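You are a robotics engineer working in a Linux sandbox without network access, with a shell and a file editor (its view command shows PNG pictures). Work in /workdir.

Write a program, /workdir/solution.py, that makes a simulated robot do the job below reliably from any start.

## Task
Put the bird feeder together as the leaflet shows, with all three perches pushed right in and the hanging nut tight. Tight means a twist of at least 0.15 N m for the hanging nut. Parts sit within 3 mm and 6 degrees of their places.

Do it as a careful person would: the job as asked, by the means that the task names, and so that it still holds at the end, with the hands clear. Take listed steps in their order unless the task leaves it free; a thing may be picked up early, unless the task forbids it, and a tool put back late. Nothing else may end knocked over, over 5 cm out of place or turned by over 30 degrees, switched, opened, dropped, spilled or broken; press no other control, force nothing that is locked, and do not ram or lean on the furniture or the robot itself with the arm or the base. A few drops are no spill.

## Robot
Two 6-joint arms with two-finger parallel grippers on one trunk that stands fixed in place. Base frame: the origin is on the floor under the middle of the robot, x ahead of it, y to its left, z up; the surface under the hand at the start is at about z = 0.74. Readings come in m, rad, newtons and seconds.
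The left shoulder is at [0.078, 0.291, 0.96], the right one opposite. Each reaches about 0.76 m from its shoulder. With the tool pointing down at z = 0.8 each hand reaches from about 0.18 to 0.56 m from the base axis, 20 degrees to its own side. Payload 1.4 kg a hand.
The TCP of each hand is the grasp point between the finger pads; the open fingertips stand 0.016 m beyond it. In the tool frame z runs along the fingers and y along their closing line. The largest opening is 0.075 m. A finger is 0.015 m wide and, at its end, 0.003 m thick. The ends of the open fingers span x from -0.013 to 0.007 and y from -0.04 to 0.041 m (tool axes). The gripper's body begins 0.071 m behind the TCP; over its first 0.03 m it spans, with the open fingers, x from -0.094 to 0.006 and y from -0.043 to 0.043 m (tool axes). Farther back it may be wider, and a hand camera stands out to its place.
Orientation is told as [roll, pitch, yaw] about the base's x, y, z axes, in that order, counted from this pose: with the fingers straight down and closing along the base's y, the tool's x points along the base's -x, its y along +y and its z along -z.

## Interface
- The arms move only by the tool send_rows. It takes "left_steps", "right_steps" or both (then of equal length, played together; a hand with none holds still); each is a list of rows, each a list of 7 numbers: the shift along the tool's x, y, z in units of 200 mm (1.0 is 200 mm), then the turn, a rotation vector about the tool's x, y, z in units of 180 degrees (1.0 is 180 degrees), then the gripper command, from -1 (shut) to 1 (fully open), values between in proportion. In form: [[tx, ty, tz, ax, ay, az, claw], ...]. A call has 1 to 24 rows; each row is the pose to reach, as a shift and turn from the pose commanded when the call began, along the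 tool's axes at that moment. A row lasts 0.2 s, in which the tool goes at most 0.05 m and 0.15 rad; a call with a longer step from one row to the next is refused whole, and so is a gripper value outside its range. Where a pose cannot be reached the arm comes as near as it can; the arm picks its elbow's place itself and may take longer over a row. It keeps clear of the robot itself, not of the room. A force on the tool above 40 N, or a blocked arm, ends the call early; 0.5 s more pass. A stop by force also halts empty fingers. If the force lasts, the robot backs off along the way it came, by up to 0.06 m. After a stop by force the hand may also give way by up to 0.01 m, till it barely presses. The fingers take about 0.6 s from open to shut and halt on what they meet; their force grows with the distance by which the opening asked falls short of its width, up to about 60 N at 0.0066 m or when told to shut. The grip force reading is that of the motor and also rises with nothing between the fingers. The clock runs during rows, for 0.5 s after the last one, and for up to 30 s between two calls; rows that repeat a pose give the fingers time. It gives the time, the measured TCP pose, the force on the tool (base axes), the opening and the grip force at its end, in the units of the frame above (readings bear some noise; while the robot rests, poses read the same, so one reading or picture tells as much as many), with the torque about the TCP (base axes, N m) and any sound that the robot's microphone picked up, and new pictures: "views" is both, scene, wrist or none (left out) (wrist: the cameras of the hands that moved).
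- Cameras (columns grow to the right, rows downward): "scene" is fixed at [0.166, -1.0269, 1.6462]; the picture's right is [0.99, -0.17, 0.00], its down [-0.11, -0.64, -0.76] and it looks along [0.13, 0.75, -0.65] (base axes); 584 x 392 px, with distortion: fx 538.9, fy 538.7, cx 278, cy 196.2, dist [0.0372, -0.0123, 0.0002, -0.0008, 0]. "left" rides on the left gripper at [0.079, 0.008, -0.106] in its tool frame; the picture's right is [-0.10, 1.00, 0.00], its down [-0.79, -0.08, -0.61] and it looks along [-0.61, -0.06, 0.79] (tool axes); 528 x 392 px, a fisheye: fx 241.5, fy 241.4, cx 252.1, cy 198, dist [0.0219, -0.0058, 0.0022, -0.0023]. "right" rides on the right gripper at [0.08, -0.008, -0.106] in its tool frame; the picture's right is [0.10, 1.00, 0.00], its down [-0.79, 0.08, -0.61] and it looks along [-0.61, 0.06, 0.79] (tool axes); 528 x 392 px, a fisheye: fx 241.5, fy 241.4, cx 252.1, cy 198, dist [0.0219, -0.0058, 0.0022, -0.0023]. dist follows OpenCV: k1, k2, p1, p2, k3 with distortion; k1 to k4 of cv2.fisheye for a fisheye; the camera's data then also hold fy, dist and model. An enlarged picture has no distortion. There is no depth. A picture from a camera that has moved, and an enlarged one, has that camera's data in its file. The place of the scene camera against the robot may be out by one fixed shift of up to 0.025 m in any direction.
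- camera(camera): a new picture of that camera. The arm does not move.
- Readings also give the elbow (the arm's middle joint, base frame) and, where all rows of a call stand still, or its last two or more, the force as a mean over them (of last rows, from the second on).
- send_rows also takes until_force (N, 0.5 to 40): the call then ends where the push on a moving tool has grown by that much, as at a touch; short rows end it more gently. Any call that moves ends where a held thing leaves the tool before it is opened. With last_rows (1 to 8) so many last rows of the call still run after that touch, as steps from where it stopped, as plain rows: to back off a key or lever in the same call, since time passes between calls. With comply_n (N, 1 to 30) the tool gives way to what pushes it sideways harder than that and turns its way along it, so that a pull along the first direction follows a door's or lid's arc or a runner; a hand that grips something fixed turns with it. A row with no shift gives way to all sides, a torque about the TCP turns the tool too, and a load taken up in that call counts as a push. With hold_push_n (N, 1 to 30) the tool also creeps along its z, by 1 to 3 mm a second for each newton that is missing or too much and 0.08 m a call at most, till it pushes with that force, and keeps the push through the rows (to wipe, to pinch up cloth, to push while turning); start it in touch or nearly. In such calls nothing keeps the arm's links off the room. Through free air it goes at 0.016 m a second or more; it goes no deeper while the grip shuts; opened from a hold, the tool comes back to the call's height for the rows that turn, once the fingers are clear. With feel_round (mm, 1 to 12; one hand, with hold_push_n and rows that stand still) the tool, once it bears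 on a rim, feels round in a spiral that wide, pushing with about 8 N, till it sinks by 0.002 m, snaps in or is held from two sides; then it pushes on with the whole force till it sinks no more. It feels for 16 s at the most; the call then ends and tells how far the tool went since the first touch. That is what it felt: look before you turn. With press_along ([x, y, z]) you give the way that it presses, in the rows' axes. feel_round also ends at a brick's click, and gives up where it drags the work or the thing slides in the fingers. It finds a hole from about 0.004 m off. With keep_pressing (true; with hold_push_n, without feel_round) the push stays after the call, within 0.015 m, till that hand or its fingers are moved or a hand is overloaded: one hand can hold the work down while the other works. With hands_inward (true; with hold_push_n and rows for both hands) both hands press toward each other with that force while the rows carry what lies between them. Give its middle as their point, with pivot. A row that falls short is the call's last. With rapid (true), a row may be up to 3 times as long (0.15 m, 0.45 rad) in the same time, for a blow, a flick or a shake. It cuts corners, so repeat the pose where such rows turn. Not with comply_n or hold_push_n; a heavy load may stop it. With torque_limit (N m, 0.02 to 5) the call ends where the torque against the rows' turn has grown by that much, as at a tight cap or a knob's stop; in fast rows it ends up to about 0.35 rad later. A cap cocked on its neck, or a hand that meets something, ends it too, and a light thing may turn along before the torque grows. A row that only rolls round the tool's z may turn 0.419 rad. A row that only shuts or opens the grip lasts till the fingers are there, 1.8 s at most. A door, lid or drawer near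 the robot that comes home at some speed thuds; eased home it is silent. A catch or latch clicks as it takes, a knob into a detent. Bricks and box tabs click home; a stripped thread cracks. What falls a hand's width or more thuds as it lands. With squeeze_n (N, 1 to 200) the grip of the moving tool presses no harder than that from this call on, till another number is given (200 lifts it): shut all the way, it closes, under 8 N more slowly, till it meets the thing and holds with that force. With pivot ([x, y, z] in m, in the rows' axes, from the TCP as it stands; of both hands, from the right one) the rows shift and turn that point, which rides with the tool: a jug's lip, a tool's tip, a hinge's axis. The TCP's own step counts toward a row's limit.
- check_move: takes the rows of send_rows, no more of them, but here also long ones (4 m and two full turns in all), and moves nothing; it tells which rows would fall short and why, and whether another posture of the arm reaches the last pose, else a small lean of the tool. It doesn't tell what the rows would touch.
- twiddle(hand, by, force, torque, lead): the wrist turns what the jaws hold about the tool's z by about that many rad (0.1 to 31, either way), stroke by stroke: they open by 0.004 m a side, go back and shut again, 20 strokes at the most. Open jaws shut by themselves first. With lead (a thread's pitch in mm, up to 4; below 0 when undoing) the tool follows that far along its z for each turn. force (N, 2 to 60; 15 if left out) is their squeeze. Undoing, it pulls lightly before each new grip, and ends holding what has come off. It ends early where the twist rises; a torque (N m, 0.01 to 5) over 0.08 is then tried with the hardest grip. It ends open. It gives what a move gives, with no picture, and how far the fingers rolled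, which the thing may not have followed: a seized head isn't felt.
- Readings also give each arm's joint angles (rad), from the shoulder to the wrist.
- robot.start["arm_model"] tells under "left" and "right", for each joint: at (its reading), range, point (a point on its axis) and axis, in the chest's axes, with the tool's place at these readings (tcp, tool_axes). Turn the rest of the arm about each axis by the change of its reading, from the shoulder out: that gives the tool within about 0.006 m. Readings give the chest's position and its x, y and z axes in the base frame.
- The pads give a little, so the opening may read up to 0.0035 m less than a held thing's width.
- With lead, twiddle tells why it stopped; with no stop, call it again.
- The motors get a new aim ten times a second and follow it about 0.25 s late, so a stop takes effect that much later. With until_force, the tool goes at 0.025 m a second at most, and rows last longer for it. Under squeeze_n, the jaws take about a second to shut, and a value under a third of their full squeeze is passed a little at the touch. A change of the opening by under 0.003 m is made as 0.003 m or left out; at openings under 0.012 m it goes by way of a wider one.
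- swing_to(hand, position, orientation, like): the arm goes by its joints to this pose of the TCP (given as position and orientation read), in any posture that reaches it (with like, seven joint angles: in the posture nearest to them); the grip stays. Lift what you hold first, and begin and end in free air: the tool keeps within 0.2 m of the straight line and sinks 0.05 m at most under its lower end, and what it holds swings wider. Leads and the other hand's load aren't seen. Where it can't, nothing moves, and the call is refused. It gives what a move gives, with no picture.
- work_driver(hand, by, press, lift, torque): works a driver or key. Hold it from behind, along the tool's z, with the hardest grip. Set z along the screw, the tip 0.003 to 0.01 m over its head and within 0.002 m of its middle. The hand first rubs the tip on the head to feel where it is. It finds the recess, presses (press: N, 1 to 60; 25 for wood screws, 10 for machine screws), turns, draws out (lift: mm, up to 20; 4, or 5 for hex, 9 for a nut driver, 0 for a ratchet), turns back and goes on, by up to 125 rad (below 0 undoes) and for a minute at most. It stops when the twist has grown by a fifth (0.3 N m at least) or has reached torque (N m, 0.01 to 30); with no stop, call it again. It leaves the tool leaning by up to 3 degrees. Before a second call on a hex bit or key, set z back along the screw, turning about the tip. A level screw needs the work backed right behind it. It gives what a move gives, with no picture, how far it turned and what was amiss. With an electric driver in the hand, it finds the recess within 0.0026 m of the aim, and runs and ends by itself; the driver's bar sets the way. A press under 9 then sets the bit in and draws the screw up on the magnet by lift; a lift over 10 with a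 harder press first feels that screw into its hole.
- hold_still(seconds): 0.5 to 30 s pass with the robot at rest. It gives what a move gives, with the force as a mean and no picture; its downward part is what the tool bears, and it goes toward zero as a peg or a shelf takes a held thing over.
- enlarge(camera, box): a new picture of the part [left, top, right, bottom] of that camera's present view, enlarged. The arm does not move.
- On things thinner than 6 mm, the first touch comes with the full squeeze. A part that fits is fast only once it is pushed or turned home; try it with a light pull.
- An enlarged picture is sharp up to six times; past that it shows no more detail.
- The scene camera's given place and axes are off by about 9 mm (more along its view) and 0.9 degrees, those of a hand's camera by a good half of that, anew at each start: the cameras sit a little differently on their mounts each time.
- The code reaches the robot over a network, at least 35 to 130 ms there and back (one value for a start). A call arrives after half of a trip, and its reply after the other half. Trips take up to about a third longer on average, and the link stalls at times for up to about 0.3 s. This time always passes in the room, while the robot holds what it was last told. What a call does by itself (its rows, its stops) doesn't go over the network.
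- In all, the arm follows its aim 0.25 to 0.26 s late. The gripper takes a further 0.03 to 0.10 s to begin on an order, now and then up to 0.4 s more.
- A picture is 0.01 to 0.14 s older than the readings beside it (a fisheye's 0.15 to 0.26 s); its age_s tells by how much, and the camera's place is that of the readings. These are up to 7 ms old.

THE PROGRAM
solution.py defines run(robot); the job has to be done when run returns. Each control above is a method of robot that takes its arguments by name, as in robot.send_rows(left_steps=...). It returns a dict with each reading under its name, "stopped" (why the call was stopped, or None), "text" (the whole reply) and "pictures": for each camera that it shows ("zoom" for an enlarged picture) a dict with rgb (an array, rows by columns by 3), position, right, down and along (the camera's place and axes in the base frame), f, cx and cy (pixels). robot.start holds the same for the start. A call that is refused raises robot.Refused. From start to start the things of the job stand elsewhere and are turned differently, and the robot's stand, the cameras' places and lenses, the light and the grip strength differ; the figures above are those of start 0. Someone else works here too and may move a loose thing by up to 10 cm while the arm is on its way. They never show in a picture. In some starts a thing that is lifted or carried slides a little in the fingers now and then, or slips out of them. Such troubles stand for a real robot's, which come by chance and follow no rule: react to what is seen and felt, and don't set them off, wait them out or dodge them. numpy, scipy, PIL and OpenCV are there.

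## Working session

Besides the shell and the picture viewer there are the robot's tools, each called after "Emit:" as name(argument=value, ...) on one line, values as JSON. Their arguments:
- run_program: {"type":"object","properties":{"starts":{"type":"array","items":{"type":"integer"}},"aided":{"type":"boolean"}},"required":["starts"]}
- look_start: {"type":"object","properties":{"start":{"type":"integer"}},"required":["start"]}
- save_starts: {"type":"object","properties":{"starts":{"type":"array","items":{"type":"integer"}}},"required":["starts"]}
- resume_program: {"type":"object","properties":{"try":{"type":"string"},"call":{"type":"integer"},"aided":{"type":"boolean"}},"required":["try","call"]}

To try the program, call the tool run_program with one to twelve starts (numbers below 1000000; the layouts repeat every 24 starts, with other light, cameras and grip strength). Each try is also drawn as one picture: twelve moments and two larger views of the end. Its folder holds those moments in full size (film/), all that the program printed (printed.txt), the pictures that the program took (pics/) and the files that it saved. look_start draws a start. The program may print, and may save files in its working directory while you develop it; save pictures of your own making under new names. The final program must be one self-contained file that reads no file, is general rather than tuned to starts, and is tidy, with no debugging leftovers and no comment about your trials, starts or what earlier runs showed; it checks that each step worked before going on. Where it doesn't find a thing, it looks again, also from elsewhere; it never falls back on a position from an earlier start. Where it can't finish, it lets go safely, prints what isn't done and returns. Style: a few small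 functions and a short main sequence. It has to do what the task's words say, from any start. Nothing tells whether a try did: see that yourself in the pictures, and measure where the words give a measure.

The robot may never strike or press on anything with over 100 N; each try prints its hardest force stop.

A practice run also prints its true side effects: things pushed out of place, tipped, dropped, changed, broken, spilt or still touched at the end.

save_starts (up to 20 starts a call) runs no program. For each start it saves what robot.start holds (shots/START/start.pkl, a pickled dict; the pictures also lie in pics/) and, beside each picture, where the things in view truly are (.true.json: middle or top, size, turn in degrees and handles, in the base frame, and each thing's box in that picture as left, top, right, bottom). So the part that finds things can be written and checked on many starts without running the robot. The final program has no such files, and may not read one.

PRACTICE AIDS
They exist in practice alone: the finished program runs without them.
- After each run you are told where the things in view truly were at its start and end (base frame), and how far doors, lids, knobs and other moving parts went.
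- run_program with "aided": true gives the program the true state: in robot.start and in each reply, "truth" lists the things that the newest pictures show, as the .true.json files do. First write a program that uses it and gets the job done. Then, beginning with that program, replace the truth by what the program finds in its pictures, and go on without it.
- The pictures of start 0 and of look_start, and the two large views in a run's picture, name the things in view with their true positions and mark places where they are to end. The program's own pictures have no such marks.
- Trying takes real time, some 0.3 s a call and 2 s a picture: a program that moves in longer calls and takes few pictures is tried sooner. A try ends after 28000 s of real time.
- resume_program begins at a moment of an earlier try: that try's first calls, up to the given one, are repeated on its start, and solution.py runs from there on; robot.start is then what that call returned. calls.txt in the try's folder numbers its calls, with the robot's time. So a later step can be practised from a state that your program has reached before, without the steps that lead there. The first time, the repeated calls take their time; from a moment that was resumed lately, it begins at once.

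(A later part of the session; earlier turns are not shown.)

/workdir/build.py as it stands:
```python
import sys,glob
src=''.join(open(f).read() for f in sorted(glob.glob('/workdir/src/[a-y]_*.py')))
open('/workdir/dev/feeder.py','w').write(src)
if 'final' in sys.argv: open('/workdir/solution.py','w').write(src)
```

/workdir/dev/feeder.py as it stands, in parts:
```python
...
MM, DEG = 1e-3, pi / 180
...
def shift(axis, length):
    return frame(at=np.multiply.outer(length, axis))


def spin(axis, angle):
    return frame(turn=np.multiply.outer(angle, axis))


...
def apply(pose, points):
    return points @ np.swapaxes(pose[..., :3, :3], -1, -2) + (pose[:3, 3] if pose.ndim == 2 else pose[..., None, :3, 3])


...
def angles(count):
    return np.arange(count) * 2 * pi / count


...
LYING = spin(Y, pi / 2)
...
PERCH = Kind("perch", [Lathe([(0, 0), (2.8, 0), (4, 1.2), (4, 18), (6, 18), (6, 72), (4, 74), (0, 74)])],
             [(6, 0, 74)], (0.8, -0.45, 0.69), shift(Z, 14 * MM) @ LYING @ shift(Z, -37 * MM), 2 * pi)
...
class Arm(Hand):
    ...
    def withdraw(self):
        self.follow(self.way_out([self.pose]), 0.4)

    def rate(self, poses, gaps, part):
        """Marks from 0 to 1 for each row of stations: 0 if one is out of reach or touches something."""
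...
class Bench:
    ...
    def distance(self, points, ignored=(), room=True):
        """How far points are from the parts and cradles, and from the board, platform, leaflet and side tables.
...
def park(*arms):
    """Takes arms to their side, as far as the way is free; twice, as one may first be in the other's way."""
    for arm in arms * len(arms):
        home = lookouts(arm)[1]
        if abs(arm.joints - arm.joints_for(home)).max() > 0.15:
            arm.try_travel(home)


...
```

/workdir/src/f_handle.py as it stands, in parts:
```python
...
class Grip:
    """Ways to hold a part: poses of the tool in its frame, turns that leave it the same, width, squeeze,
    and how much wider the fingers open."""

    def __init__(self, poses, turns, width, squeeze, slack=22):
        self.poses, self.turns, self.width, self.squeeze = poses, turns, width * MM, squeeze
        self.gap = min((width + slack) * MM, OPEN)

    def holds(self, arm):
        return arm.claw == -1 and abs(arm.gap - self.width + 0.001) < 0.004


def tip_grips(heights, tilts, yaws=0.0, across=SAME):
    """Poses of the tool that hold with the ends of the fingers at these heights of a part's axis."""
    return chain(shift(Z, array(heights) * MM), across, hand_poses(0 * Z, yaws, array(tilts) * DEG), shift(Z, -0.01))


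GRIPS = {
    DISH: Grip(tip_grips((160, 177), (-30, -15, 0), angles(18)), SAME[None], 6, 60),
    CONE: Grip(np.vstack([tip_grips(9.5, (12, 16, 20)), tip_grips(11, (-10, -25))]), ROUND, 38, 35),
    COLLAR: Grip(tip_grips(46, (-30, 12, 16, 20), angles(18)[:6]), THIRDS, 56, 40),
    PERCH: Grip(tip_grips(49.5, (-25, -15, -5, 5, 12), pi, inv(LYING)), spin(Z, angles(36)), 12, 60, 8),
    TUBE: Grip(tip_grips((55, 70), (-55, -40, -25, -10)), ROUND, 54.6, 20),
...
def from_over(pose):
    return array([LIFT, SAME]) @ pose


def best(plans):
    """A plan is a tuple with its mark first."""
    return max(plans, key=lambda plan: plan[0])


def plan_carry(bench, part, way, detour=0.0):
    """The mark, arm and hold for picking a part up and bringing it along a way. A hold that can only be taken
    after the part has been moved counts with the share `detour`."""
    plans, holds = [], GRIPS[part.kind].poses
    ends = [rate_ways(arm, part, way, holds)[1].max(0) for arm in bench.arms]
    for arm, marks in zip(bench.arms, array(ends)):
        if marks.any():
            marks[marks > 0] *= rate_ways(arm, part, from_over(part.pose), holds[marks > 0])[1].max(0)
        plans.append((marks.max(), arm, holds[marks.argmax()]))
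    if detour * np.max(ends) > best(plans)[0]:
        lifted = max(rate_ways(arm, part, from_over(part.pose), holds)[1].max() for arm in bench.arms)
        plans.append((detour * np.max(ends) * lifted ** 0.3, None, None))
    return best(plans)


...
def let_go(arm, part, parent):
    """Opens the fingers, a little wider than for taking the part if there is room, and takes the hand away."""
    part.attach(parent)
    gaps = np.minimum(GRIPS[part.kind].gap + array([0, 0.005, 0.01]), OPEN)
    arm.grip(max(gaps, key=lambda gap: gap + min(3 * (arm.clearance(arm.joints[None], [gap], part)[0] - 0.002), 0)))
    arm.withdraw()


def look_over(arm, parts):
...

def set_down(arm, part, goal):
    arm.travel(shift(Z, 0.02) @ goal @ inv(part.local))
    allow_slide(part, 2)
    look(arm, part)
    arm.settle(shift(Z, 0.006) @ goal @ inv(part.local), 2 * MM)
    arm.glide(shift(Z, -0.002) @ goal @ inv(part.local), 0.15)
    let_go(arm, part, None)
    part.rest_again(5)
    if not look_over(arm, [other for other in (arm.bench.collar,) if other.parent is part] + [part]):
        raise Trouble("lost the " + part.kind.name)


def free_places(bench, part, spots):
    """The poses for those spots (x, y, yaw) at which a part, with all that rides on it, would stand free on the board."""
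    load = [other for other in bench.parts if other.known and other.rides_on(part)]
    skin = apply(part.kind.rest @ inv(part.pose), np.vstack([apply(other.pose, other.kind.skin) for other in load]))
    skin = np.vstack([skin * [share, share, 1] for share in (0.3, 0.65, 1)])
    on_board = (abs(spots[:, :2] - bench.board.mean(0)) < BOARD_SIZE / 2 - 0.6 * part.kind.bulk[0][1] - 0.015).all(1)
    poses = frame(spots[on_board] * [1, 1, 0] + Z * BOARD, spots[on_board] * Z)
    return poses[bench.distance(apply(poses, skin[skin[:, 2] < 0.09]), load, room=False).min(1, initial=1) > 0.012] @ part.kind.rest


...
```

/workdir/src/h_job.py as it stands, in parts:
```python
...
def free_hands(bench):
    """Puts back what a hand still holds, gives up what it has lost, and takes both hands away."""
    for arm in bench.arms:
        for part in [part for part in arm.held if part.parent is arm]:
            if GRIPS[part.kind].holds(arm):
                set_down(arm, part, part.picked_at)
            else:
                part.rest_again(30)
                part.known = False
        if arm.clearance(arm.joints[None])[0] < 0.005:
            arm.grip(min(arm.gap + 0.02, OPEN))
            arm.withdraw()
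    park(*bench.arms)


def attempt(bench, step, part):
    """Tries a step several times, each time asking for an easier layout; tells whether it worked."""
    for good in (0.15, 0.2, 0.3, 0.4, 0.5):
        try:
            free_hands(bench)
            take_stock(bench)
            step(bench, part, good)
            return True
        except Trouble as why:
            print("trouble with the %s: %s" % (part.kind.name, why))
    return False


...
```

```bash
cd /workdir; cat > /tmp/e.py <<'EOF'
import sys; sys.path.insert(0,'dev'); from ed import *
F='src/f_handle.py'
sub(F,'''    and how much wider the fingers open."""

    def __init__(self, poses, turns, width, squeeze, slack=22):
        self.poses, self.turns, self.width, self.squeeze = poses, turns, width * MM, squeeze
''','''    how much wider the fingers open, and poses that are second best."""

    def __init__(self, poses, turns, width, squeeze, slack=22, makeshift=()):
        self.poses, self.worth = array([*poses, *makeshift]), np.repeat([1, 0.4], [len(poses), len(makeshift)])
        self.turns, self.width, self.squeeze = turns, width * MM, squeeze
''','''spin(Z, angles(36)), 12, 60, 8),''','''spin(Z, angles(36)), 12, 60, 8,
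                tip_grips(49.5, (-10, 0), pi, inv(LYING)) @ shift(Z, -0.004)),''',
'''[1].max(0) for arm in bench.arms]''','''[1].max(0) * GRIPS[part.kind].worth for arm in bench.arms]''',
'''def set_down(arm, part, goal):
''','''def set_down(arm, part, goal):
    grip = GRIPS[part.kind]
    goals = goal @ grip.turns
    goal = goals[arm.rate(from_over(goals[:, None]) @ inv(part.local), [grip.gap, grip.width], part).argmax()]
''',
'''    return poses[bench.distance(apply(poses, skin[skin[:, 2] < 0.09]), load, room=False).min(1, initial=1) > 0.012] @ part.kind.rest
''','''    room = bench.distance(apply(poses, skin[skin[:, 2] < 0.09]), load, room=False).min(1, initial=1)
    return poses[room > 0.012] @ shift(Z, -0.008 * (part.kind is PERCH)) @ part.kind.rest
''')
sub('src/h_job.py','''    for arm in bench.arms:
        for part in [part''','''    for arm in sorted(bench.arms, key=lambda arm: len(arm.held)):
        for part in [part''','''            arm.withdraw()
''','''            arm.withdraw()
        park(arm)
''','(0.15, 0.2, 0.3, 0.4, 0.5)','(0.15, 0.15, 0.25, 0.25, 0.35)')
EOF
python3 /tmp/e.py && python3 build.py; timeout 200 python3 dev/fake.py 5; grep see runs/050*/log.txt | awk '$1<174' | awk '{k=$5; n[k]++; if($6=="NO"){no[k]++; s[k]=s[k]" "$1":"$8}; a[k]+=$8} END{for(k in n) printf "%s %d no %d mean %.2f %s\n",k,n[k],no[k],a[k]/n[k],s[k]}'; sed -n '/^  62 /,/^ 165 /p' runs/050*/log.txt | grep -v 'see . \(perch\|nut\|roof\|tube\)' | awk '{$2="";print}' | cut -c1-90 | sed -n '8,75p'
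```

```text
5 [dish>0.28,-0.01] [cone>0.39,-0.04] con:R0.41 col:L0.48 per:L0.25 per:R0.20 [dish>0.39,0.26] per:R0.25 tub:L1.00 roo:L0.69 nut:R0.45 turn:0.85 | 240 calls 34s
rod 3 no 1 mean 0.53  102:0.00
with 1 no 0 mean 0.00 
dish 12 no 1 mean 0.81  9:0.16
nut 14 no 9 mean 0.45  28:0.22 29:0.19 35:0.24 36:0.26 41:0.18 42:0.23 46:0.26 47:0.19 51:0.25
fingertips 2 no 0 mean 0.92 
perch 21 no 6 mean 0.77  26:0.29 27:0.30 33:0.33 34:0.32 39:0.34 40:0.30
tube 5 no 0 mean 0.87 
cone 12 no 4 mean 0.62  65:0.03 66:0.03 71:0.02 72:0.04
roof 5 no 0 mean 0.94 
collar 10 no 0 mean 0.84 
68  see R dish ok agree 0.76 chi 1.4 size 106 [-0.7 -1.9 1.5 0.1 0. 0. ] 0.4s
70  see L collar ok agree 0.78 chi 2.4 size 158 [-1. -1.5 -1.5 0.1 0.2 -0.3] 0.6s
71  see L cone NO agree 0.02 chi 0.0 size 80 [-0. -0.1 0. -0. 0. 0. ] 0.1s
72  see L cone NO agree 0.04 chi 0.1 size 80 [-1.4 -1.8 -0. -0. 0. 0. ] 0.2s
77  > sweep ['cone']
82  see L cone ok agree 0.92 chi 0.7 size 67 [-3.7 -0.1 0.9 -0.1 -0.1 -0. ] 0.1s
82  > plan cone left 0.45 0s
82  > grasp left cone
85  see L cone ok agree 0.90 chi 3.4 size 178 [-0.2 -2.2 0.1 -0.1 0.7 -0.1] 0.3s
87  see L cone ok agree 0.90 chi 0.7 size 200 [-0. -0.3 0.1 0. 0.3 -0. ] 0.2s
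93  see L cone ok agree 0.93 chi 0.7 size 197 [ 0.2 0.9 0. -0.3 0.8 0. ] 0.3s
95  see L dish ok agree 0.92 chi 7.1 size 200 [-0.3 -0.3 3.8 -0.1 0.4 -0.2] 0.5s
96  see L rod ok agree 0.67 chi 3.7 size 158 [ 0.9 0.2 0.8 -0. 0.2 0. ] 0.2s
97  > enter
100  see L cone ok agree 0.90 chi 0.0 size 199 [-0.1 -0.1 0.2 -0.1 0.1 -0. ] 0.4s
101  see L dish ok agree 0.97 chi 5.6 size 200 [ 2.1 -1.7 2.1 -0.3 -0.3 -0.2] 0.4s
102  see L rod NO agree 0.00 chi 0.0 size 161 [0. 0. 0. 0. 0. 0.] 0.1s
112  > let_go
114  > confirm
115  see L dish ok agree 0.90 chi 2.1 size 200 [ 0.7 -0.5 1.4 -0.2 -0.1 -0. ] 0.4s
116  see L cone ok agree 0.91 chi 2.6 size 156 [-0.8 -0.8 0.5 -0.3 -0.4 -0. ] 0.3s
117  truth [('dish', 0, 0, 0), ('cone', 1, 13, 0)]
117  MARK s1 call 117
119  see R dish ok agree 0.77 chi 1.6 size 180 [-0.5 -0.2 0.5 0. 0. -0. ] 0.3s
121  see L collar ok agree 0.87 chi 2.7 size 158 [ 0.1 2.3 -1.1 0.2 0.1 0.2] 0.7s
126  > sweep []
126  > plan collar left 0.46 0s
126  > grasp left collar
129  see L collar ok agree 0.88 chi 10.2 size 200 [-3.1 -0.6 -3. -0.1 0.9 -0. ] 0.5s
131  see L collar ok agree 0.92 chi 4.9 size 200 [ 0. -0.6 -1.7 -0.1 0.3 0. ] 0.8s
139  see L collar ok agree 0.88 chi 3.2 size 200 [-0.5 0.1 3.4 -0.5 0.6 0.3] 0.8s
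142  see L dish ok agree 0.90 chi 8.3 size 200 [ 0.2 -0.1 1.9 0.2 0.3 -0. ] 0.4s
143  see L rod ok agree 0.91 chi 10.1 size 155 [ 0.7 -0.6 0. 0.2 0.2 -0. ] 0.2s
145  see L collar ok agree 0.79 chi 0.5 size 200 [-0.1 0. 0.4 0.1 0.2 -0.2] 0.7s
146  > enter
150  see L collar ok agree 0.79 chi 0.2 size 200 [ 0.3 -0.1 0.3 -0.1 -0.3 0. ] 0.5s
151  see L dish ok agree 0.95 chi 18.9 size 200 [-1.8 -3.6 1.3 -0.6 0.4 -0.1] 0.4s
159  > let_go
161  > confirm
162  see L dish ok agree 0.96 chi 7.7 size 200 [-0.9 -1. 1.2 -0.2 0.3 -0. ] 0.5s
163  see L collar ok agree 0.76 chi 1.1 size 200 [-0.5 0.2 0.9 -0.1 0.1 -0.3] 0.5s
164  truth [('dish', 0, 0, 0), ('cone', 0, 13, 0), ('coll', 9, 13, 0)]
164  MARK s2 call 164
167  see R dish ok agree 0.81 chi 1.1 size 182 [-0.3 -0.2 -0. 0. -0. 0. ] 0.4s
173  > sweep []
173  > plan perch left 0.31 0s
173  > grasp left perch
184  reply send_rows stopped in row 5 (left hand): the arm was blocked (hand on something 
184  !! trouble with the perch: the left arm was stopped: stopped in row 5 (left hand): th
184  at [('attempt', 1625), ('fit_perch', 1461), ('pick', 1292), ('grasp', 1276), ('settle
185  reply send_rows None ['stops so far: 1']
186  reply send_rows None ['stops so far: 1']
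187  reply send_rows None ['stops so far: 1']
188  reply send_rows None ['stops so far: 1']
189  see R dish ok agree 0.81 chi 0.5 size 183 [-0.2 -0.5 0.4 0. -0. -0. ] 0.5s
196  > sweep []
196  > plan perch left 0.27 0s
196  > grasp left perch
197  reply send_rows None ['stops so far: 1']
198  reply send_rows None ['stops so far: 1']
199  reply send_rows None ['stops so far: 1']
201  reply send_rows None ['stops so far: 1']
203  reply send_rows None ['stops so far: 1']
204  reply send_rows None ['stops so far: 1']
205  reply send_rows None ['stops so far: 1']
206  reply send_rows None ['stops so far: 1']
207  reply send_rows stopped in row 5 (left hand): the arm was blocked (hand on something 
207  !! trouble with the perch: the left arm was stopped: stopped in row 5 (left hand): th
```

```bash
cd /workdir && ls && wc -l src/*.py && cat solution.py && cat dev/full.py && cat sum.sh last.sh
```

```text
__pycache__
build.py
dev
last.sh
mont.py
ov.py
pics
runs
shots
solution.py
src
start0
sum.sh
  261 src/a_geometry.py
  228 src/b_belief.py
  207 src/c_vision.py
  267 src/d_arm.py
  243 src/e_look.py
  205 src/f_handle.py
  205 src/g_perch.py
   46 src/h_job.py
 1662 total
import sys; sys.path.insert(0,'/workdir/dev')
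import full
def run(robot): full.main(robot)
import sys; sys.path.insert(0,'/workdir/dev')
from harness import *
import harness
def truth(b):
    if not G.truth: return
    b.robot.camera(camera='scene'); T=G.truth; d=next((t for t in T if t['name']=='feeder dish'),None)
    if d: log('   truth',[(t['name'].split()[-1][:4],round(1e3*np.hypot(*np.subtract(t['centre'],d['centre'])[:2])),round(1e3*t['foot_top_z'][0]-749),t.get('tilt')) for t in T if np.hypot(*np.subtract(t['centre'],d['centre'])[:2])<.08 and 'board' not in t['name']])
def trace(name,fmt=lambda *a:''):
    f=getattr(F,name)
    def g(*a,**k):
        log('>',name,fmt(*a)); return f(*a,**k)
    g.__name__=name; setattr(F,name,g)
trace('set_down',lambda a,p,g:'%s %s %s'%(a.side,p.kind.name,g[:2,3])); trace('grasp',lambda a,p,h:'%s %s'%(a.side,p.kind.name)); trace('enter'); trace('sweep',lambda b,w:[p.kind.name for p in w if not p.known]); trace('let_go'); trace('check_not_dropped'); trace('watch_across'); trace('confirm'); trace('push_home',lambda a,p,s,f:f)
_prep=F.prepare
def prep(b,part,plan,*a):
    t=time.time(); r=_prep(b,part,plan,*a); log('> plan',part.kind.name,r[0].side,'%.2f'%plan(0)[0],'%ds'%(time.time()-t)); return r
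F.prepare=prep
_send=F.Arm.send
def send(self,aims,loaded,**k):
    r=_send(self,aims,loaded,**k); f=G.reply[self.side+'_force']
    if 'torque_limit' in k or norm(f)>14: log('   force',self.side[0],f,self.torque)
    return r
F.Arm.send=send
def say(s):
    log('!!',s); print(G.n,s)
    e=sys.exc_info()[2]
    if e: log('   at',[(x.name,x.lineno) for x in traceback.extract_tb(e) if 'feeder' in x.filename])
F.print=say; G.moves=False
_att=F.attempt
def att(b,step,part):
    k=[s[1] is part and s[0] is step for s in F.steps(b)].index(True); mark('s%d'%k); r=_att(b,step,part); truth(b)
    if part.kind is PERCH and part.parent is b.collar: log('   perch out',[(1e3*norm(p.local[:2,3])-30).round(1) for p in b.perches if p.parent is b.collar])
    return r
F.attempt=att
def job(b,first,last):
    if first<0: F.survey(b); report(b)
    for step,part in F.steps(b)[max(first,0):last]:
        if not F.attempt(b,step,part): say('not done: '+part.kind.name); break
    F.free_hands(b); mark('end')
def main(robot,ck=None,last=None):
    t=time.time(); b=begin(robot,ck and glob.glob('/workdir/runs/%s*/ck_s%d.pkl'%ck)[0]); guarded(job,b,ck[1] if ck else -1,last); log('END %ds'%(time.time()-t))
#!/bin/bash
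# sum.sh RUNPREFIX : the steps and troubles of a run
for p in "$@"; do for d in /workdir/runs/$p*; do echo "== $(basename $d)"; grep -E '!!|at \[|truth|perch out|> plan|set_down|sweep \[.[a-z]|REFUSED|reply|END|Error|check_not|force' $d/log.txt | grep -v "None \['stops so far" | awk '{$2=""; k=$3 $4 $5 $6 $7; if(k!=p || $3!="reply")print; p=k}' | cut -c1-${W:-150} | head -${N:-45}; done; done
#!/bin/bash
d=$(ls -d /workdir/runs/* | tail -1); echo $d; tail -n ${1:-200} $d/log.txt | cut -c1-${2:-200}
```

```bash
cd /workdir && cat src/a_geometry.py src/b_belief.py
```

```text
"""Puts the bird feeder together with two arms, guided by the cameras on the hands.

One Kalman filter holds the errors of both arms and cameras and the poses of all parts. It is fed by
fitting drawings of the parts to the edges in enlarged pictures. Grips and paths are planned on it.

Lengths are in metres, but in the drawings in millimetres. A pose is a 4x4 matrix, and most helpers
take stacks of poses too. A twist is a shift and a rotation vector, about the pose's own origin.
"""
import cv2
import numpy as np
from numpy import array, pi
from numpy.linalg import inv, solve
from scipy.sparse.csgraph import dijkstra
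from scipy.spatial import ConvexHull
from scipy.spatial.distance import cdist
from scipy.spatial.transform import Rotation

MM, DEG = 1e-3, pi / 180
X, Y, Z = np.eye(3)
SAME = np.eye(4)
BOARD = 0.749                                  # height of the board's top: the table plus its thickness
BOARD_SIZE = array([0.34, 0.84])
FINGERS_DOWN = np.diag([-1.0, 1, -1, 1])
OPEN = 0.075


class Trouble(Exception):
    """A step did not work out."""


# ---------------------------------------------------------------- geometry

def norm(v):
    return np.linalg.norm(v, axis=-1)


def unit(v):
    return v / (norm(v)[..., None] + 1e-12)


def wrap(angle, period=2 * pi):
    return (angle + period / 2) % period - period / 2


def rot(v):
    return Rotation.from_rotvec(np.reshape(v, (-1, 3))).as_matrix().reshape(np.shape(v) + (3,))


def frame(at=(0, 0, 0), turn=(0, 0, 0)):
    at, turn = np.broadcast_arrays(array(at, float), array(turn, float))
    pose = np.tile(SAME, at.shape[:-1] + (1, 1))
    pose[..., :3, :3], pose[..., :3, 3] = rot(np.array(turn)), at
    return pose


def shift(axis, length):
    return frame(at=np.multiply.outer(length, axis))


def spin(axis, angle):
    return frame(turn=np.multiply.outer(angle, axis))


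def chain(*stacks):
    """Every product of one pose from each stack."""
    result = SAME[None]
    for stack in stacks:
        result = (result[:, None] @ np.reshape(stack, (1, -1, 4, 4))).reshape(-1, 4, 4)
    return result


def apply(pose, points):
    return points @ np.swapaxes(pose[..., :3, :3], -1, -2) + (pose[:3, 3] if pose.ndim == 2 else pose[..., None, :3, 3])


def nudge(pose, twist):
    return frame(pose[:3, 3] + twist[..., :3], twist[..., 3:]) @ frame(-pose[:3, 3]) @ pose


def twist_between(start, end):
    turn = Rotation.from_matrix(end[..., :3, :3] @ np.swapaxes(start[..., :3, :3], -1, -2)).as_rotvec()
    return np.concatenate([end[..., :3, 3] - start[..., :3, 3], turn], -1)


def lever(offset):
    """Turns a twist about one point into the same twist about a point at this offset."""
    matrix = np.eye(6)
    matrix[:3, 3:] = np.cross(offset, np.eye(3))
    return matrix


def both(pose):
    """The pose's rotation, for both halves of a twist."""
    return np.kron(np.eye(2), pose[:3, :3])


def spread(*sigmas):
    """Covariance of a twist from six deviations in millimetres and degrees."""
    return np.diag((array(sigmas) * np.repeat([MM, DEG], 3)) ** 2)


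def angles(count):
    return np.arange(count) * 2 * pi / count


def along(first, last, count):
    return first + (last - first) * (np.arange(count)[:, None] + 0.5) / max(count, 1)


# ---------------------------------------------------------------- drawings

class Lathe:
    """A solid of revolution from its (radius, height) outline, drawn counter-clockwise."""

    def __init__(self, outline, pose=SAME):
        self.pose, self.back = pose, inv(pose)
        self.a = array(outline, float) * MM
        self.b = np.roll(self.a, -1, 0)
        self.normal = unit(self.b - self.a)[:, ::-1] * [1, -1]
        self.real = self.a[:, 0] + self.b[:, 0] > 0

    def edges(self, eye, step):
        """Points on rims and silhouettes, their tangents and outward directions, and which are sharp."""
        eye = apply(self.back, eye)
        bearing, found = np.arctan2(eye[1], eye[0]), []
        for a, b, n, before, real in zip(self.a, self.b, self.normal, np.roll(self.normal, 1, 0), self.real):
            if a[0] > 0:
                t = bearing + angles(int(np.clip(2 * pi * a[0] / step, 12, 120)))
                out, bisector = np.c_[np.cos(t), np.sin(t), 0 * t], unit(n + before)
                found.append((out * a[0] + Z * a[1], np.cross(Z, out), out * bisector[0] + Z * bisector[1],
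                              np.full(len(t), n @ before < 0.9)))
            cosine = (a[0] - n[1] * (eye[2] - a[1]) / n[0]) / (norm(eye[:2]) + 1e-9) if abs(n[0]) > 1e-3 else 2
            if real and abs(cosine) < 1:
                p = along(a, b, int(norm(b - a) / step + 0.6))
                for t in bearing + np.arccos(cosine) * array([1, -1]):
                    out, one = array([np.cos(t), np.sin(t), 0]), np.ones((len(p), 1))
                    found.append((p[:, :1] * out + p[:, 1:] * Z, one * (Z * n[0] - out * n[1]),
                                  one * (out * n[0] + Z * n[1]), np.ones(len(p), bool)))
        points, tangents, outward, sharp = map(np.concatenate, zip(*found))
        return apply(self.pose, points), tangents @ self.back[:3, :3], outward @ self.back[:3, :3], sharp

    def hit(self, eye, rays):
        """How far along each ray the solid is first met, in ray lengths."""
        p, d = apply(self.back, eye), rays @ self.pose[:3, :3]
        a, b, n = self.a[self.real], self.b[self.real], self.normal[self.real]
        nr, nz = n.T
        k, m = (a * n).sum(1) - nz * p[2], nz * d[:, 2:]
        dd, pd, pp = (d[:, :2] ** 2).sum(1)[:, None], (d[:, :2] @ p[:2])[:, None], p[:2] @ p[:2]
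        with np.errstate(all="ignore"):
            root = nr * np.sqrt(k * k * dd + 2 * k * m * pd + m * m * pp - nr * nr * (pp * dd - pd * pd))
            t = (np.stack([root, -root]) - nr * nr * pd - k * m) / (nr * nr * dd - m * m)
            r, z = np.sqrt(pp + 2 * t * pd + t * t * dd) - a[:, 0], p[2] + t * d[:, 2:] - a[:, 1]
            within = (z * nr >= r * nz) & (z * nr - r * nz <= norm(b - a)) & (abs(r * nr + z * nz) < 1e-6)
            return np.where(within & (t > 0), t, np.inf).min((0, 2))


class Hull:
    """A convex solid from its corners."""

    def __init__(self, corners, pose=SAME):
        corners = apply(pose, array(corners, float) * MM)
        hull = ConvexHull(corners)
        self.planes, normal = hull.equations, hull.equations[:, :3]
        self.lines = [(*corners[np.delete(face, k)], unit(normal[i] + normal[j]), normal[i] @ normal[j] < 0.85)
                      for i, face in enumerate(hull.simplices) for k, j in enumerate(hull.neighbors[i])
                      if j > i and normal[i] @ normal[j] < 0.9999]

    def edges(self, eye, step):
        found = []
        for a, b, outward, sharp in self.lines:
            p = along(a, b, int(norm(b - a) / step + 0.6))
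            one = np.ones((len(p), 1))
            found.append((p, one * unit(b - a), one * outward, np.full(len(p), sharp)))
        return tuple(map(np.concatenate, zip(*found)))

    def hit(self, eye, rays):
        slope = rays @ self.planes[:, :3].T
        with np.errstate(all="ignore"):
            t = -(self.planes[:, :3] @ eye + self.planes[:, 3]) / slope
        near, far = np.where(slope < 0, t, -np.inf).max(1), np.where(slope > 0, t, np.inf).min(1)
        return np.where((near < far) & (near > 0), near, np.inf)


def box(xs, ys, zs):
    return [(x, y, z) for x in xs for y in ys for z in zs]


def first_hit(solids, pose, eye, rays):
    eye, rays = apply(inv(pose), eye), rays @ pose[:3, :3]
    return np.min([solid.hit(eye, rays) for solid in solids], 0)


class Kind:
    """What is known of a part: its drawing, cylinders round it, how its colour stands out from grey,
    its pose at rest, the turn after which it repeats, and the height at which its drawing is cut off."""

    def __init__(self, name, solids, bulk, colour, rest=SAME, period=0.0, clear=False, cut=-1.0):
        self.name, self.solids, self.colour = name, solids, array(colour)
        self.rest, self.period, self.clear, self.cut = rest, period, clear, cut
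        self.bulk = [(c[3] if len(c) > 3 else SAME, *(array(c[:3]) * MM)) for c in bulk]
        self.skin = np.concatenate([cylinder_points(*cylinder) for cylinder in self.bulk])
        self.middle = (self.skin.min(0) + self.skin.max(0)) / 2 * Z
        self.radius = norm(self.skin - self.middle).max()


def cylinder_points(pose, radius, low, high):
    t = angles(int(radius / 0.003) + 4)
    heights = np.linspace(low, high, int((high - low) / 0.02) + 2)
    return apply(pose, array([(radius * np.cos(a), radius * np.sin(a), z) for a in t for z in heights]))


THIRDS = spin(Z, angles(3))
LYING = spin(Y, pi / 2)
FLOOR, ROD_TOP = 13.5 * MM, 182 * MM
SOCKETS, PORTS = (THIRDS @ shift(Z, height * MM) @ LYING for height in (24, 41))
EYE = shift(Z, 27.6 * MM) @ LYING

DISH = Kind("dish",
            [Lathe([(0, 0), (65.5, 0), (68.4, 24.2), (72.8, 24.2), (72.8, 24.3), (68.4, 24.3), (62.7, 13.5), (0, 13.5)]),
             Lathe([(0, 13.5), (3, 13.5), (3, 180.8), (1.8, 182), (0, 182)])]
            + [Hull(box((31, 43.7), (s * 3.6, s * 8.5), (13.5, 19.2)) + box((31, 43.7), (s * 5.5,), (20.8,)), third)
               for third in THIRDS for s in (1, -1)],
            [(73, 0, 22), (3, 22, 182)], (0, 1.12, 0.1), period=2 * pi / 3)
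CONE = Kind("cone", [Lathe([(3.6, 0), (19, 0), (19, 12), (6.5, 27), (3.6, 27)])],
            [(19, 0, 14), (13, 14, 27)], (0, -0.53, 2.27))
COLLAR = Kind("collar",
              [Lathe([(20.4, 0), (28, 0), (28, 50), (23.8, 50), (23.8, 57), (22.8, 59), (20.3, 59)])]
              + [Lathe([(0, 24), (7.9, 24), (7.9, 48), (5.5, 48), (4, 46.5), (4, 29), (0, 29)], s) for s in SOCKETS]
              + [Lathe([(0, 26), (7, 26), (7, 28.7), (5.5, 28.7), (5.5, 28.4), (0, 28.4)], port) for port in PORTS]
              + [Hull(box((25, 43.8), (-2.6, 2.6), (0, 20)), third) for third in THIRDS],
              [(28, 0, 50), (24, 50, 59)] + [(8, 27, 48, s) for s in SOCKETS], (0, 1.36, 0.06), period=2 * pi / 3)
PERCH = Kind("perch", [Lathe([(0, 0), (2.8, 0), (4, 1.2), (4, 18), (6, 18), (6, 72), (4, 74), (0, 74)])],
             [(6, 0, 74)], (0.8, -0.45, 0.69), shift(Z, 14 * MM) @ LYING @ shift(Z, -37 * MM), 2 * pi)
TUBE = Kind("tube", [Lathe([(24.4, 0), (27.3, 0), (27.3, 85), (24.4, 85)])], [(27.5, 0, 85)], (0, 0.19, -0.04),
            clear=True)
ROOF = Kind("roof", [Lathe([(3.4, 0), (55, 0), (55, 1.9), (28.8, 13), (12.6, 18), (12.6, 32.7), (3.4, 32.7)])],
            [(55, 0, 6), (42, 6, 13), (28, 13, 18), (13, 18, 33)], (0, -1.37, 1.41))
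NUT = Kind("nut",
           [Lathe([(3.2, 0), (12, 0), (12.9, 1), (12.9, 11), (12, 12), (8.85, 12), (8.85, 14), (7.1, 16), (3.2, 16)]),
            Lathe(np.c_[11.85 + 2.55 * np.cos(angles(16)), 2.55 * np.sin(angles(16))], EYE)],
           [(13, 0, 14), (14.5, -2.6, 2.6, EYE)], (0, -0.55, 1.34),
           shift(Z, 9 * MM) @ spin(Y, 110 * DEG) @ shift(Z, -21 * MM), 2 * pi)
ROD = Kind("rod", [Lathe([(0, -41), (2.95, -41), (2.95, -1), (1.9, 0), (0, 0)])], [(3, -40, 0)], (0, 0, 0), cut=-0.04)
TIPS = Kind("fingertips",
            [Hull(box((6, -6), (s * 37.5, s * 39.8), (16,)) + box((6,), (s * 37.5, s * 44.9), (-11.4,))
                  + box((-26.9,), (s * 37.5, s * 39.8), (-11.4,))) for s in (1, -1)],
            [(18, -46, 46, spin(X, pi / 2))], (-1, 0, 0), cut=-0.011)

# The hand, drawn a little too large for what it hides, and as spheres (x, y, z, radius) for what it may touch.
FINGER = [Hull(box((-10, 9), (-1, 4), (18,)) + box((-44, 9), (-1, 17), (-32,))),
          Hull(box((-44, 9), (0, 17), (-32,)) + box((-96, 9), (0, 31), (-58, -72)))]
FINGERS = {1: FINGER, -1: [Hull(box((-10, 9), (1, -4), (18,)) + box((-44, 9), (1, -17), (-32,))),
                           Hull(box((-44, 9), (0, -17), (-32,)) + box((-96, 9), (0, -31), (-58, -72)))]}
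PALM = [Hull(box((-96, 9), (-46, 46), (-68, -100))), Hull(box((-78, -10), (-34, 34), (-100, -210))),
        Hull(box((62, 106), (-24, 24), (-112, -134)))]
FINGER_BALLS = array([(-4, 2, 13, 3), (4, 2, 13, 3), (-7, 2, 3, 4), (3, 2, 3, 4), (-14, 4, -9, 6), (1, 4, -9, 6),
                      (-23, 6, -22, 9), (-2, 6, -22, 9), (-37, 10, -38, 12), (-5, 10, -38, 12), (-82, 14, -62, 13),
                      (-57, 14, -56, 15), (-32, 14, -56, 15), (-8, 14, -58, 15)]) * MM
PALM_BALLS = array([(x, y, -87, 18) for x in (-77, -44, -11) for y in (-27, 0, 27)]
                   + [(-44, 0, -125, 33), (-44, 0, -166, 42), (0, 0, -128, 8), (20, 0, -125, 8), (40, 0, -122, 8),
                      (58, 0, -119, 8), (85, 0, -114, 25)]) * MM


# ---------------------------------------------------------------- what is believed

class Body:
    """Something with a pose, kept in its parent's frame, and with six errors in the filter."""
    size = 6

    def __init__(self, belief, parent=None, local=SAME):
        self.belief, self.parent, self.local = belief, parent, local
        self.errors = belief.add(self)

    @property
    def pose(self):
        return self.local if self.parent is None else self.parent.pose @ self.local

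    def jacobian(self):
        """The twist of this body for each error in the filter."""
        result = np.zeros((6, len(self.belief.cov)))
        result[:, self.errors] = np.eye(6)
        if self.parent is None:
            return result
        offset = self.pose[:3, 3] - self.parent.pose[:3, 3]
        return both(self.parent.pose) @ result + lever(offset) @ self.parent.jacobian()

    def seen_from(self, other):
        return self.jacobian() - lever(self.pose[:3, 3] - other.pose[:3, 3]) @ other.jacobian()

    def correct(self, change):
        self.local = nudge(self.local, change)

    def place(self, parent, local, doubt):
        """Forgets what was known, and takes this pose with this covariance."""
        self.parent, self.local = parent, local
        self.belief.cov[self.errors] = self.belief.cov[:, self.errors] = 0
        self.loosen(doubt)

    def loosen(self, doubt):
        self.belief.cov[self.errors, self.errors] += doubt

    def attach(self, parent):
        """Lets the body ride on another, or on nothing, from now on, from where it is."""
        change = np.eye(len(self.belief.cov))
        change[self.errors] = both(parent.pose).T @ self.seen_from(parent) if parent else self.jacobian()
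        self.belief.cov = change @ self.belief.cov @ change.T
        self.parent, self.local = parent, inv(parent.pose) @ self.pose if parent else self.pose


class Belief:
    """An extended Kalman filter over the errors of all bodies."""

    def __init__(self):
        self.bodies, self.cov = [], np.zeros((0, 0))

    def add(self, body):
        self.bodies.append(body)
        self.cov = np.pad(self.cov, (0, body.size))
        return slice(len(self.cov) - body.size, len(self.cov))

    def update(self, jacobian, doubt, twist, information):
        """Takes in a twist that was fitted under the prior `doubt`, with the information that the fit added."""
        cross = self.cov @ jacobian.T
        change = cross @ solve(doubt, twist)
        self.cov = self.cov - cross @ solve(np.eye(6) + information @ doubt, information) @ cross.T
        self.cov = (self.cov + self.cov.T) / 2 + np.diag((0.05 * change) ** 2)
        for body in self.bodies:
            body.correct(change[body.errors])


class Part(Body):
    def __init__(self, belief, kind, parent=None, local=SAME):
        super().__init__(belief, parent, local)
        self.kind, self.known, self.picked_at = kind, False, None

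    @property
    def middle(self):
        return apply(self.pose, self.kind.middle)

    def rest(self, x, y, yaw, off):
        """Takes the part to rest on the board about here."""
        lean = 0.05 if self.kind.rest is SAME else 3
        height = {PERCH: 4, NUT: 1}.get(self.kind, 0.1)
        self.place(None, frame((x, y, BOARD), Z * yaw) @ self.kind.rest,
                   spread(off, off, height, lean, lean, 10 if self.kind.period else 0.1))
        self.known = True

    def rest_again(self, off):
        """Takes the part to rest on the board below where it was last believed."""
        self.rest(*spot_of(self.pose, self.kind), off)

    def rides_on(self, body):
        return self is body or self.parent is body or isinstance(self.parent, Part) and self.parent.rides_on(body)


def spot_of(pose, kind):
    """The x, y and yaw of a part that rests on the board."""
    upright = pose @ inv(kind.rest)
    return array([*upright[:2, 3], np.arctan2(upright[1, 0], upright[0, 0])])


def turned(axis, start, end):
    return np.arctan2(np.cross(start, end) @ axis, (start * end).sum(-1) - (start @ axis) * (end @ axis))


class Linkage:
    """The six joints of an arm as the robot itself reckons them."""

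    def __init__(self, start, side):
        model, real = start["arm_model"][side], [0, 1, 3, 4, 5, 6]
        chest, origin = array(start["chest axes"]), array(start["chest position"])
        self.zero, self.limits = array(model["at"])[real], array(model["range"])[real]
        self.points, self.axes = array(model["point"])[real] @ chest + origin, unit(array(model["axis"])[real] @ chest)
        self.tool = frame(array(model["tcp"]) @ chest + origin,
                          Rotation.from_matrix((array(model["tool_axes"]) @ chest).T).as_rotvec())
        to_wrist = np.linalg.lstsq(np.c_[self.axes[4], -self.axes[5]], self.points[5] - self.points[4], rcond=None)[0]
        self.wrist = self.points[4] + to_wrist[0] * self.axes[4]
        self.ahead = np.cross(self.axes[1], Z)

    def links(self, joints):
        """How far each link has moved from where it was at the zero readings."""
        moves = frame(self.points, self.axes * (joints - self.zero)[..., None]) @ frame(-self.points)
        for k in range(1, 6):
            moves[..., k, :, :] = moves[..., k - 1, :, :] @ moves[..., k, :, :]
        return moves

    def forward(self, joints):
        return self.links(joints)[..., 5, :, :] @ self.tool

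    def inverse(self, pose):
        """The joint angles, elbow up, for a pose of the tool; not a number where it is too far."""
        move, across = pose @ inv(self.tool), self.axes[1]
        wrist = move[..., :3, :3] @ self.wrist + move[..., :3, 3]
        swing = turned(Z, self.ahead, wrist - self.points[0])
        rest = rot(np.multiply.outer(-swing, Z)) @ move[..., :3, :3]
        pointing = rest @ self.axes[5]
        pitch = turned(across, np.cross(across, self.axes[5]), np.cross(across, pointing))
        rest = rot(np.multiply.outer(-pitch, across)) @ rest
        bend = turned(self.axes[4], self.axes[5], rest @ self.axes[5])
        rest = rot(np.multiply.outer(-bend, self.axes[4])) @ rest
        roll = turned(self.axes[5], across, rest @ across)
        shoulder, elbow, knuckle, hand = (complex((p - self.points[0]) @ self.ahead, p[2])
                                          for p in (*self.points[1:4], self.wrist))
        goal = norm((wrist - self.points[0])[..., :2]) + 1j * wrist[..., 2] - (hand - knuckle) * np.exp(-1j * pitch)
        a, b, c = abs(elbow - shoulder), abs(knuckle - elbow), abs(goal - shoulder)
        with np.errstate(invalid="ignore"):
            upper = (goal - shoulder) / c * a * np.exp(1j * np.arccos((a * a + c * c - b * b) / (2 * a * c)))
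            lift = -np.angle(upper / (elbow - shoulder))
            fold = -np.angle((goal - shoulder - upper) / (knuckle - elbow)) - lift
            joints = self.zero + np.stack([swing * self.axes[0, 2], lift, fold, pitch - lift - fold, bend, roll], -1)
            return self.limits.mean(1) + wrap(joints - self.limits.mean(1))

    def screws(self, joints, point):
        """The twist at this point of the tool for a turn of each joint."""
        moves = self.links(joints)
        axes = (moves[..., :3, :3] @ self.axes[..., None])[..., 0]
        through = (moves[..., :3, :3] @ self.points[..., None])[..., 0] + moves[..., :3, 3]
        point = moves[..., 5, :3, :3] @ apply(self.tool, point) + moves[..., 5, :3, 3]
        return np.concatenate([np.cross(axes, point[..., None, :] - through), axes], -1)


class Hand(Body):
    """Where a hand truly is. Its errors: shift of the base, joint offsets, sag, and play that changes with moves."""
    size = 21
    OFFSETS, SAG, PLAY = slice(3, 9), slice(9, 15), slice(15, 21)
    PLAY_SIZE = array([0.08, 0.08, 0.08, 0.15, 0.15, 0.2]) * DEG
    WEIGHT_AT = array([-0.044, 0, -0.11])

    def __init__(self, belief, start, side):
        super().__init__(belief)
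        self.side, self.linkage = side, Linkage(start, side)
        self.joints, self.gap = self.linkage.zero, OPEN
        self.values = np.zeros(self.size)
        self.values[self.SAG] = array([0, 0, 0, 3.5, 4, 0]) * DEG
        self.loosen(np.diag(np.r_[0.01, 0.008, 0.008, array([0.7, 0.7, 0.7, 3.5, 1.2, 3, 0, 2, 2, 2, 2, 1]) * DEG,
                                  self.PLAY_SIZE] ** 2))
        self.camera, self.tips = Body(belief), Part(belief, TIPS, self)
        self.lens = Picture(start["pictures"][side])
        self.mount = inv(tool_pose(start, side)) @ self.lens.read_pose
        self.camera.place(self, self.mount, both(self.mount) @ spread(3, 3, 5, 0.5, 0.5, 0.5) @ both(self.mount).T)

    def load(self, joints):
        return -self.linkage.screws(joints, self.WEIGHT_AT)[..., 2]

    def bias(self, joints):
        return self.values[self.OFFSETS] + self.values[self.PLAY] + self.values[self.SAG] * self.load(joints)

    def pose_at(self, joints):
        return frame(self.values[:3]) @ self.linkage.forward(joints + self.bias(joints))

    def joints_for(self, pose):
        """The readings at which the hand truly is at this pose."""
        true = self.linkage.inverse(frame(-self.values[:3]) @ pose)
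        return true - self.bias(np.nan_to_num(true) - self.values[self.OFFSETS])

    @property
    def pose(self):
        return self.local

    def jacobian(self):
        screws = self.linkage.screws(self.joints + self.bias(self.joints), np.zeros(3)).T
        result = np.zeros((6, len(self.belief.cov)))
        result[:, self.errors] = np.c_[np.eye(6)[:, :3], screws, screws * self.load(self.joints), screws]
        return result

    def correct(self, change):
        self.values = self.values + change
        self.local = self.pose_at(self.joints)

    def read(self, pose):
        """Takes a new reading of the tool's pose; the play is forgotten as far as the arm has moved."""
        joints = self.linkage.inverse(pose)
        if np.isfinite(joints).all():
            play = np.arange(len(self.belief.cov))[self.errors][self.PLAY]
            kept = np.exp(-abs(joints - self.joints).max() / 0.3)
            self.belief.cov[play] *= kept
            self.belief.cov[:, play] *= kept
            self.belief.cov[play, play] += (1 - kept ** 2) * self.PLAY_SIZE ** 2
            self.values[self.PLAY] *= kept
            self.joints = joints
        self.local = self.pose_at(self.joints)

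    def solids(self):
        return [(FINGERS[s], self.pose @ shift(Y, s * self.gap / 2)) for s in (1, -1)] + [(PALM, self.pose)]


def tool_pose(readings, side):
    turn = Rotation.from_euler("xyz", readings[side + "_orientation"]).as_rotvec()
    return frame(readings[side + "_position"], turn) @ FINGERS_DOWN
```

Emit:
run_program(starts=[10], aided=true)

```text
start 10: the program ran to its end; ended at 588 s after 435 calls; force stops 0; side effects: none; picture: runs/051_start10/film.png
truly, at the start (base frame, m): feeder dish middle [0.296, -0.017, 0.84], turned -62.0 degrees; seed cone middle [0.309, 0.268, 0.762], turned -158.0 degrees; port collar middle [0.485, 0.246, 0.778], turned -96.0 degrees; perch middle [0.325, -0.212, 0.763], turned -90.0 degrees; perch middle [0.325, -0.272, 0.763], turned -90.0 degrees; perch middle [0.325, -0.332, 0.763], turned -90.0 degrees; seed tube middle [0.472, 0.077, 0.791], turned 94.0 degrees; feeder roof middle [0.468, -0.202, 0.765], turned -17.0 degrees; hanging nut middle [0.437, -0.437, 0.758], turned 173.0 degrees; bird feeder parts board middle [0.395, -0.042, 0.751], turned -90.0 degrees
truly, at the end (base frame, m): feeder dish middle [0.295, -0.017, 0.84], turned -63.0 degrees; seed cone middle [0.295, -0.017, 0.776], turned 141.0 degrees; port collar middle [0.296, -0.009, 0.792], turned 177.0 degrees; perch middle [0.3, 0.05, 0.785], turned 173.0 degrees; perch middle [0.325, -0.272, 0.763], turned -90.0 degrees; perch middle [0.353, -0.054, 0.785], turned 56.0 degrees; seed tube middle [0.472, 0.077, 0.791], turned 94.0 degrees; feeder roof middle [0.468, -0.202, 0.765], turned -17.0 degrees; hanging nut middle [0.436, -0.437, 0.758], turned 173.0 degrees; bird feeder parts board middle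 [0.395, -0.042, 0.751], turned -90.0 degrees
210 trouble with the perch: missed the perch
292 trouble with the perch: a perch does not go right in
340 trouble with the perch: a perch does not go right in
384 trouble with the perch: a perch does not go right in
433 trouble with the perch: a perch does not go right in
434 not done: perch
```

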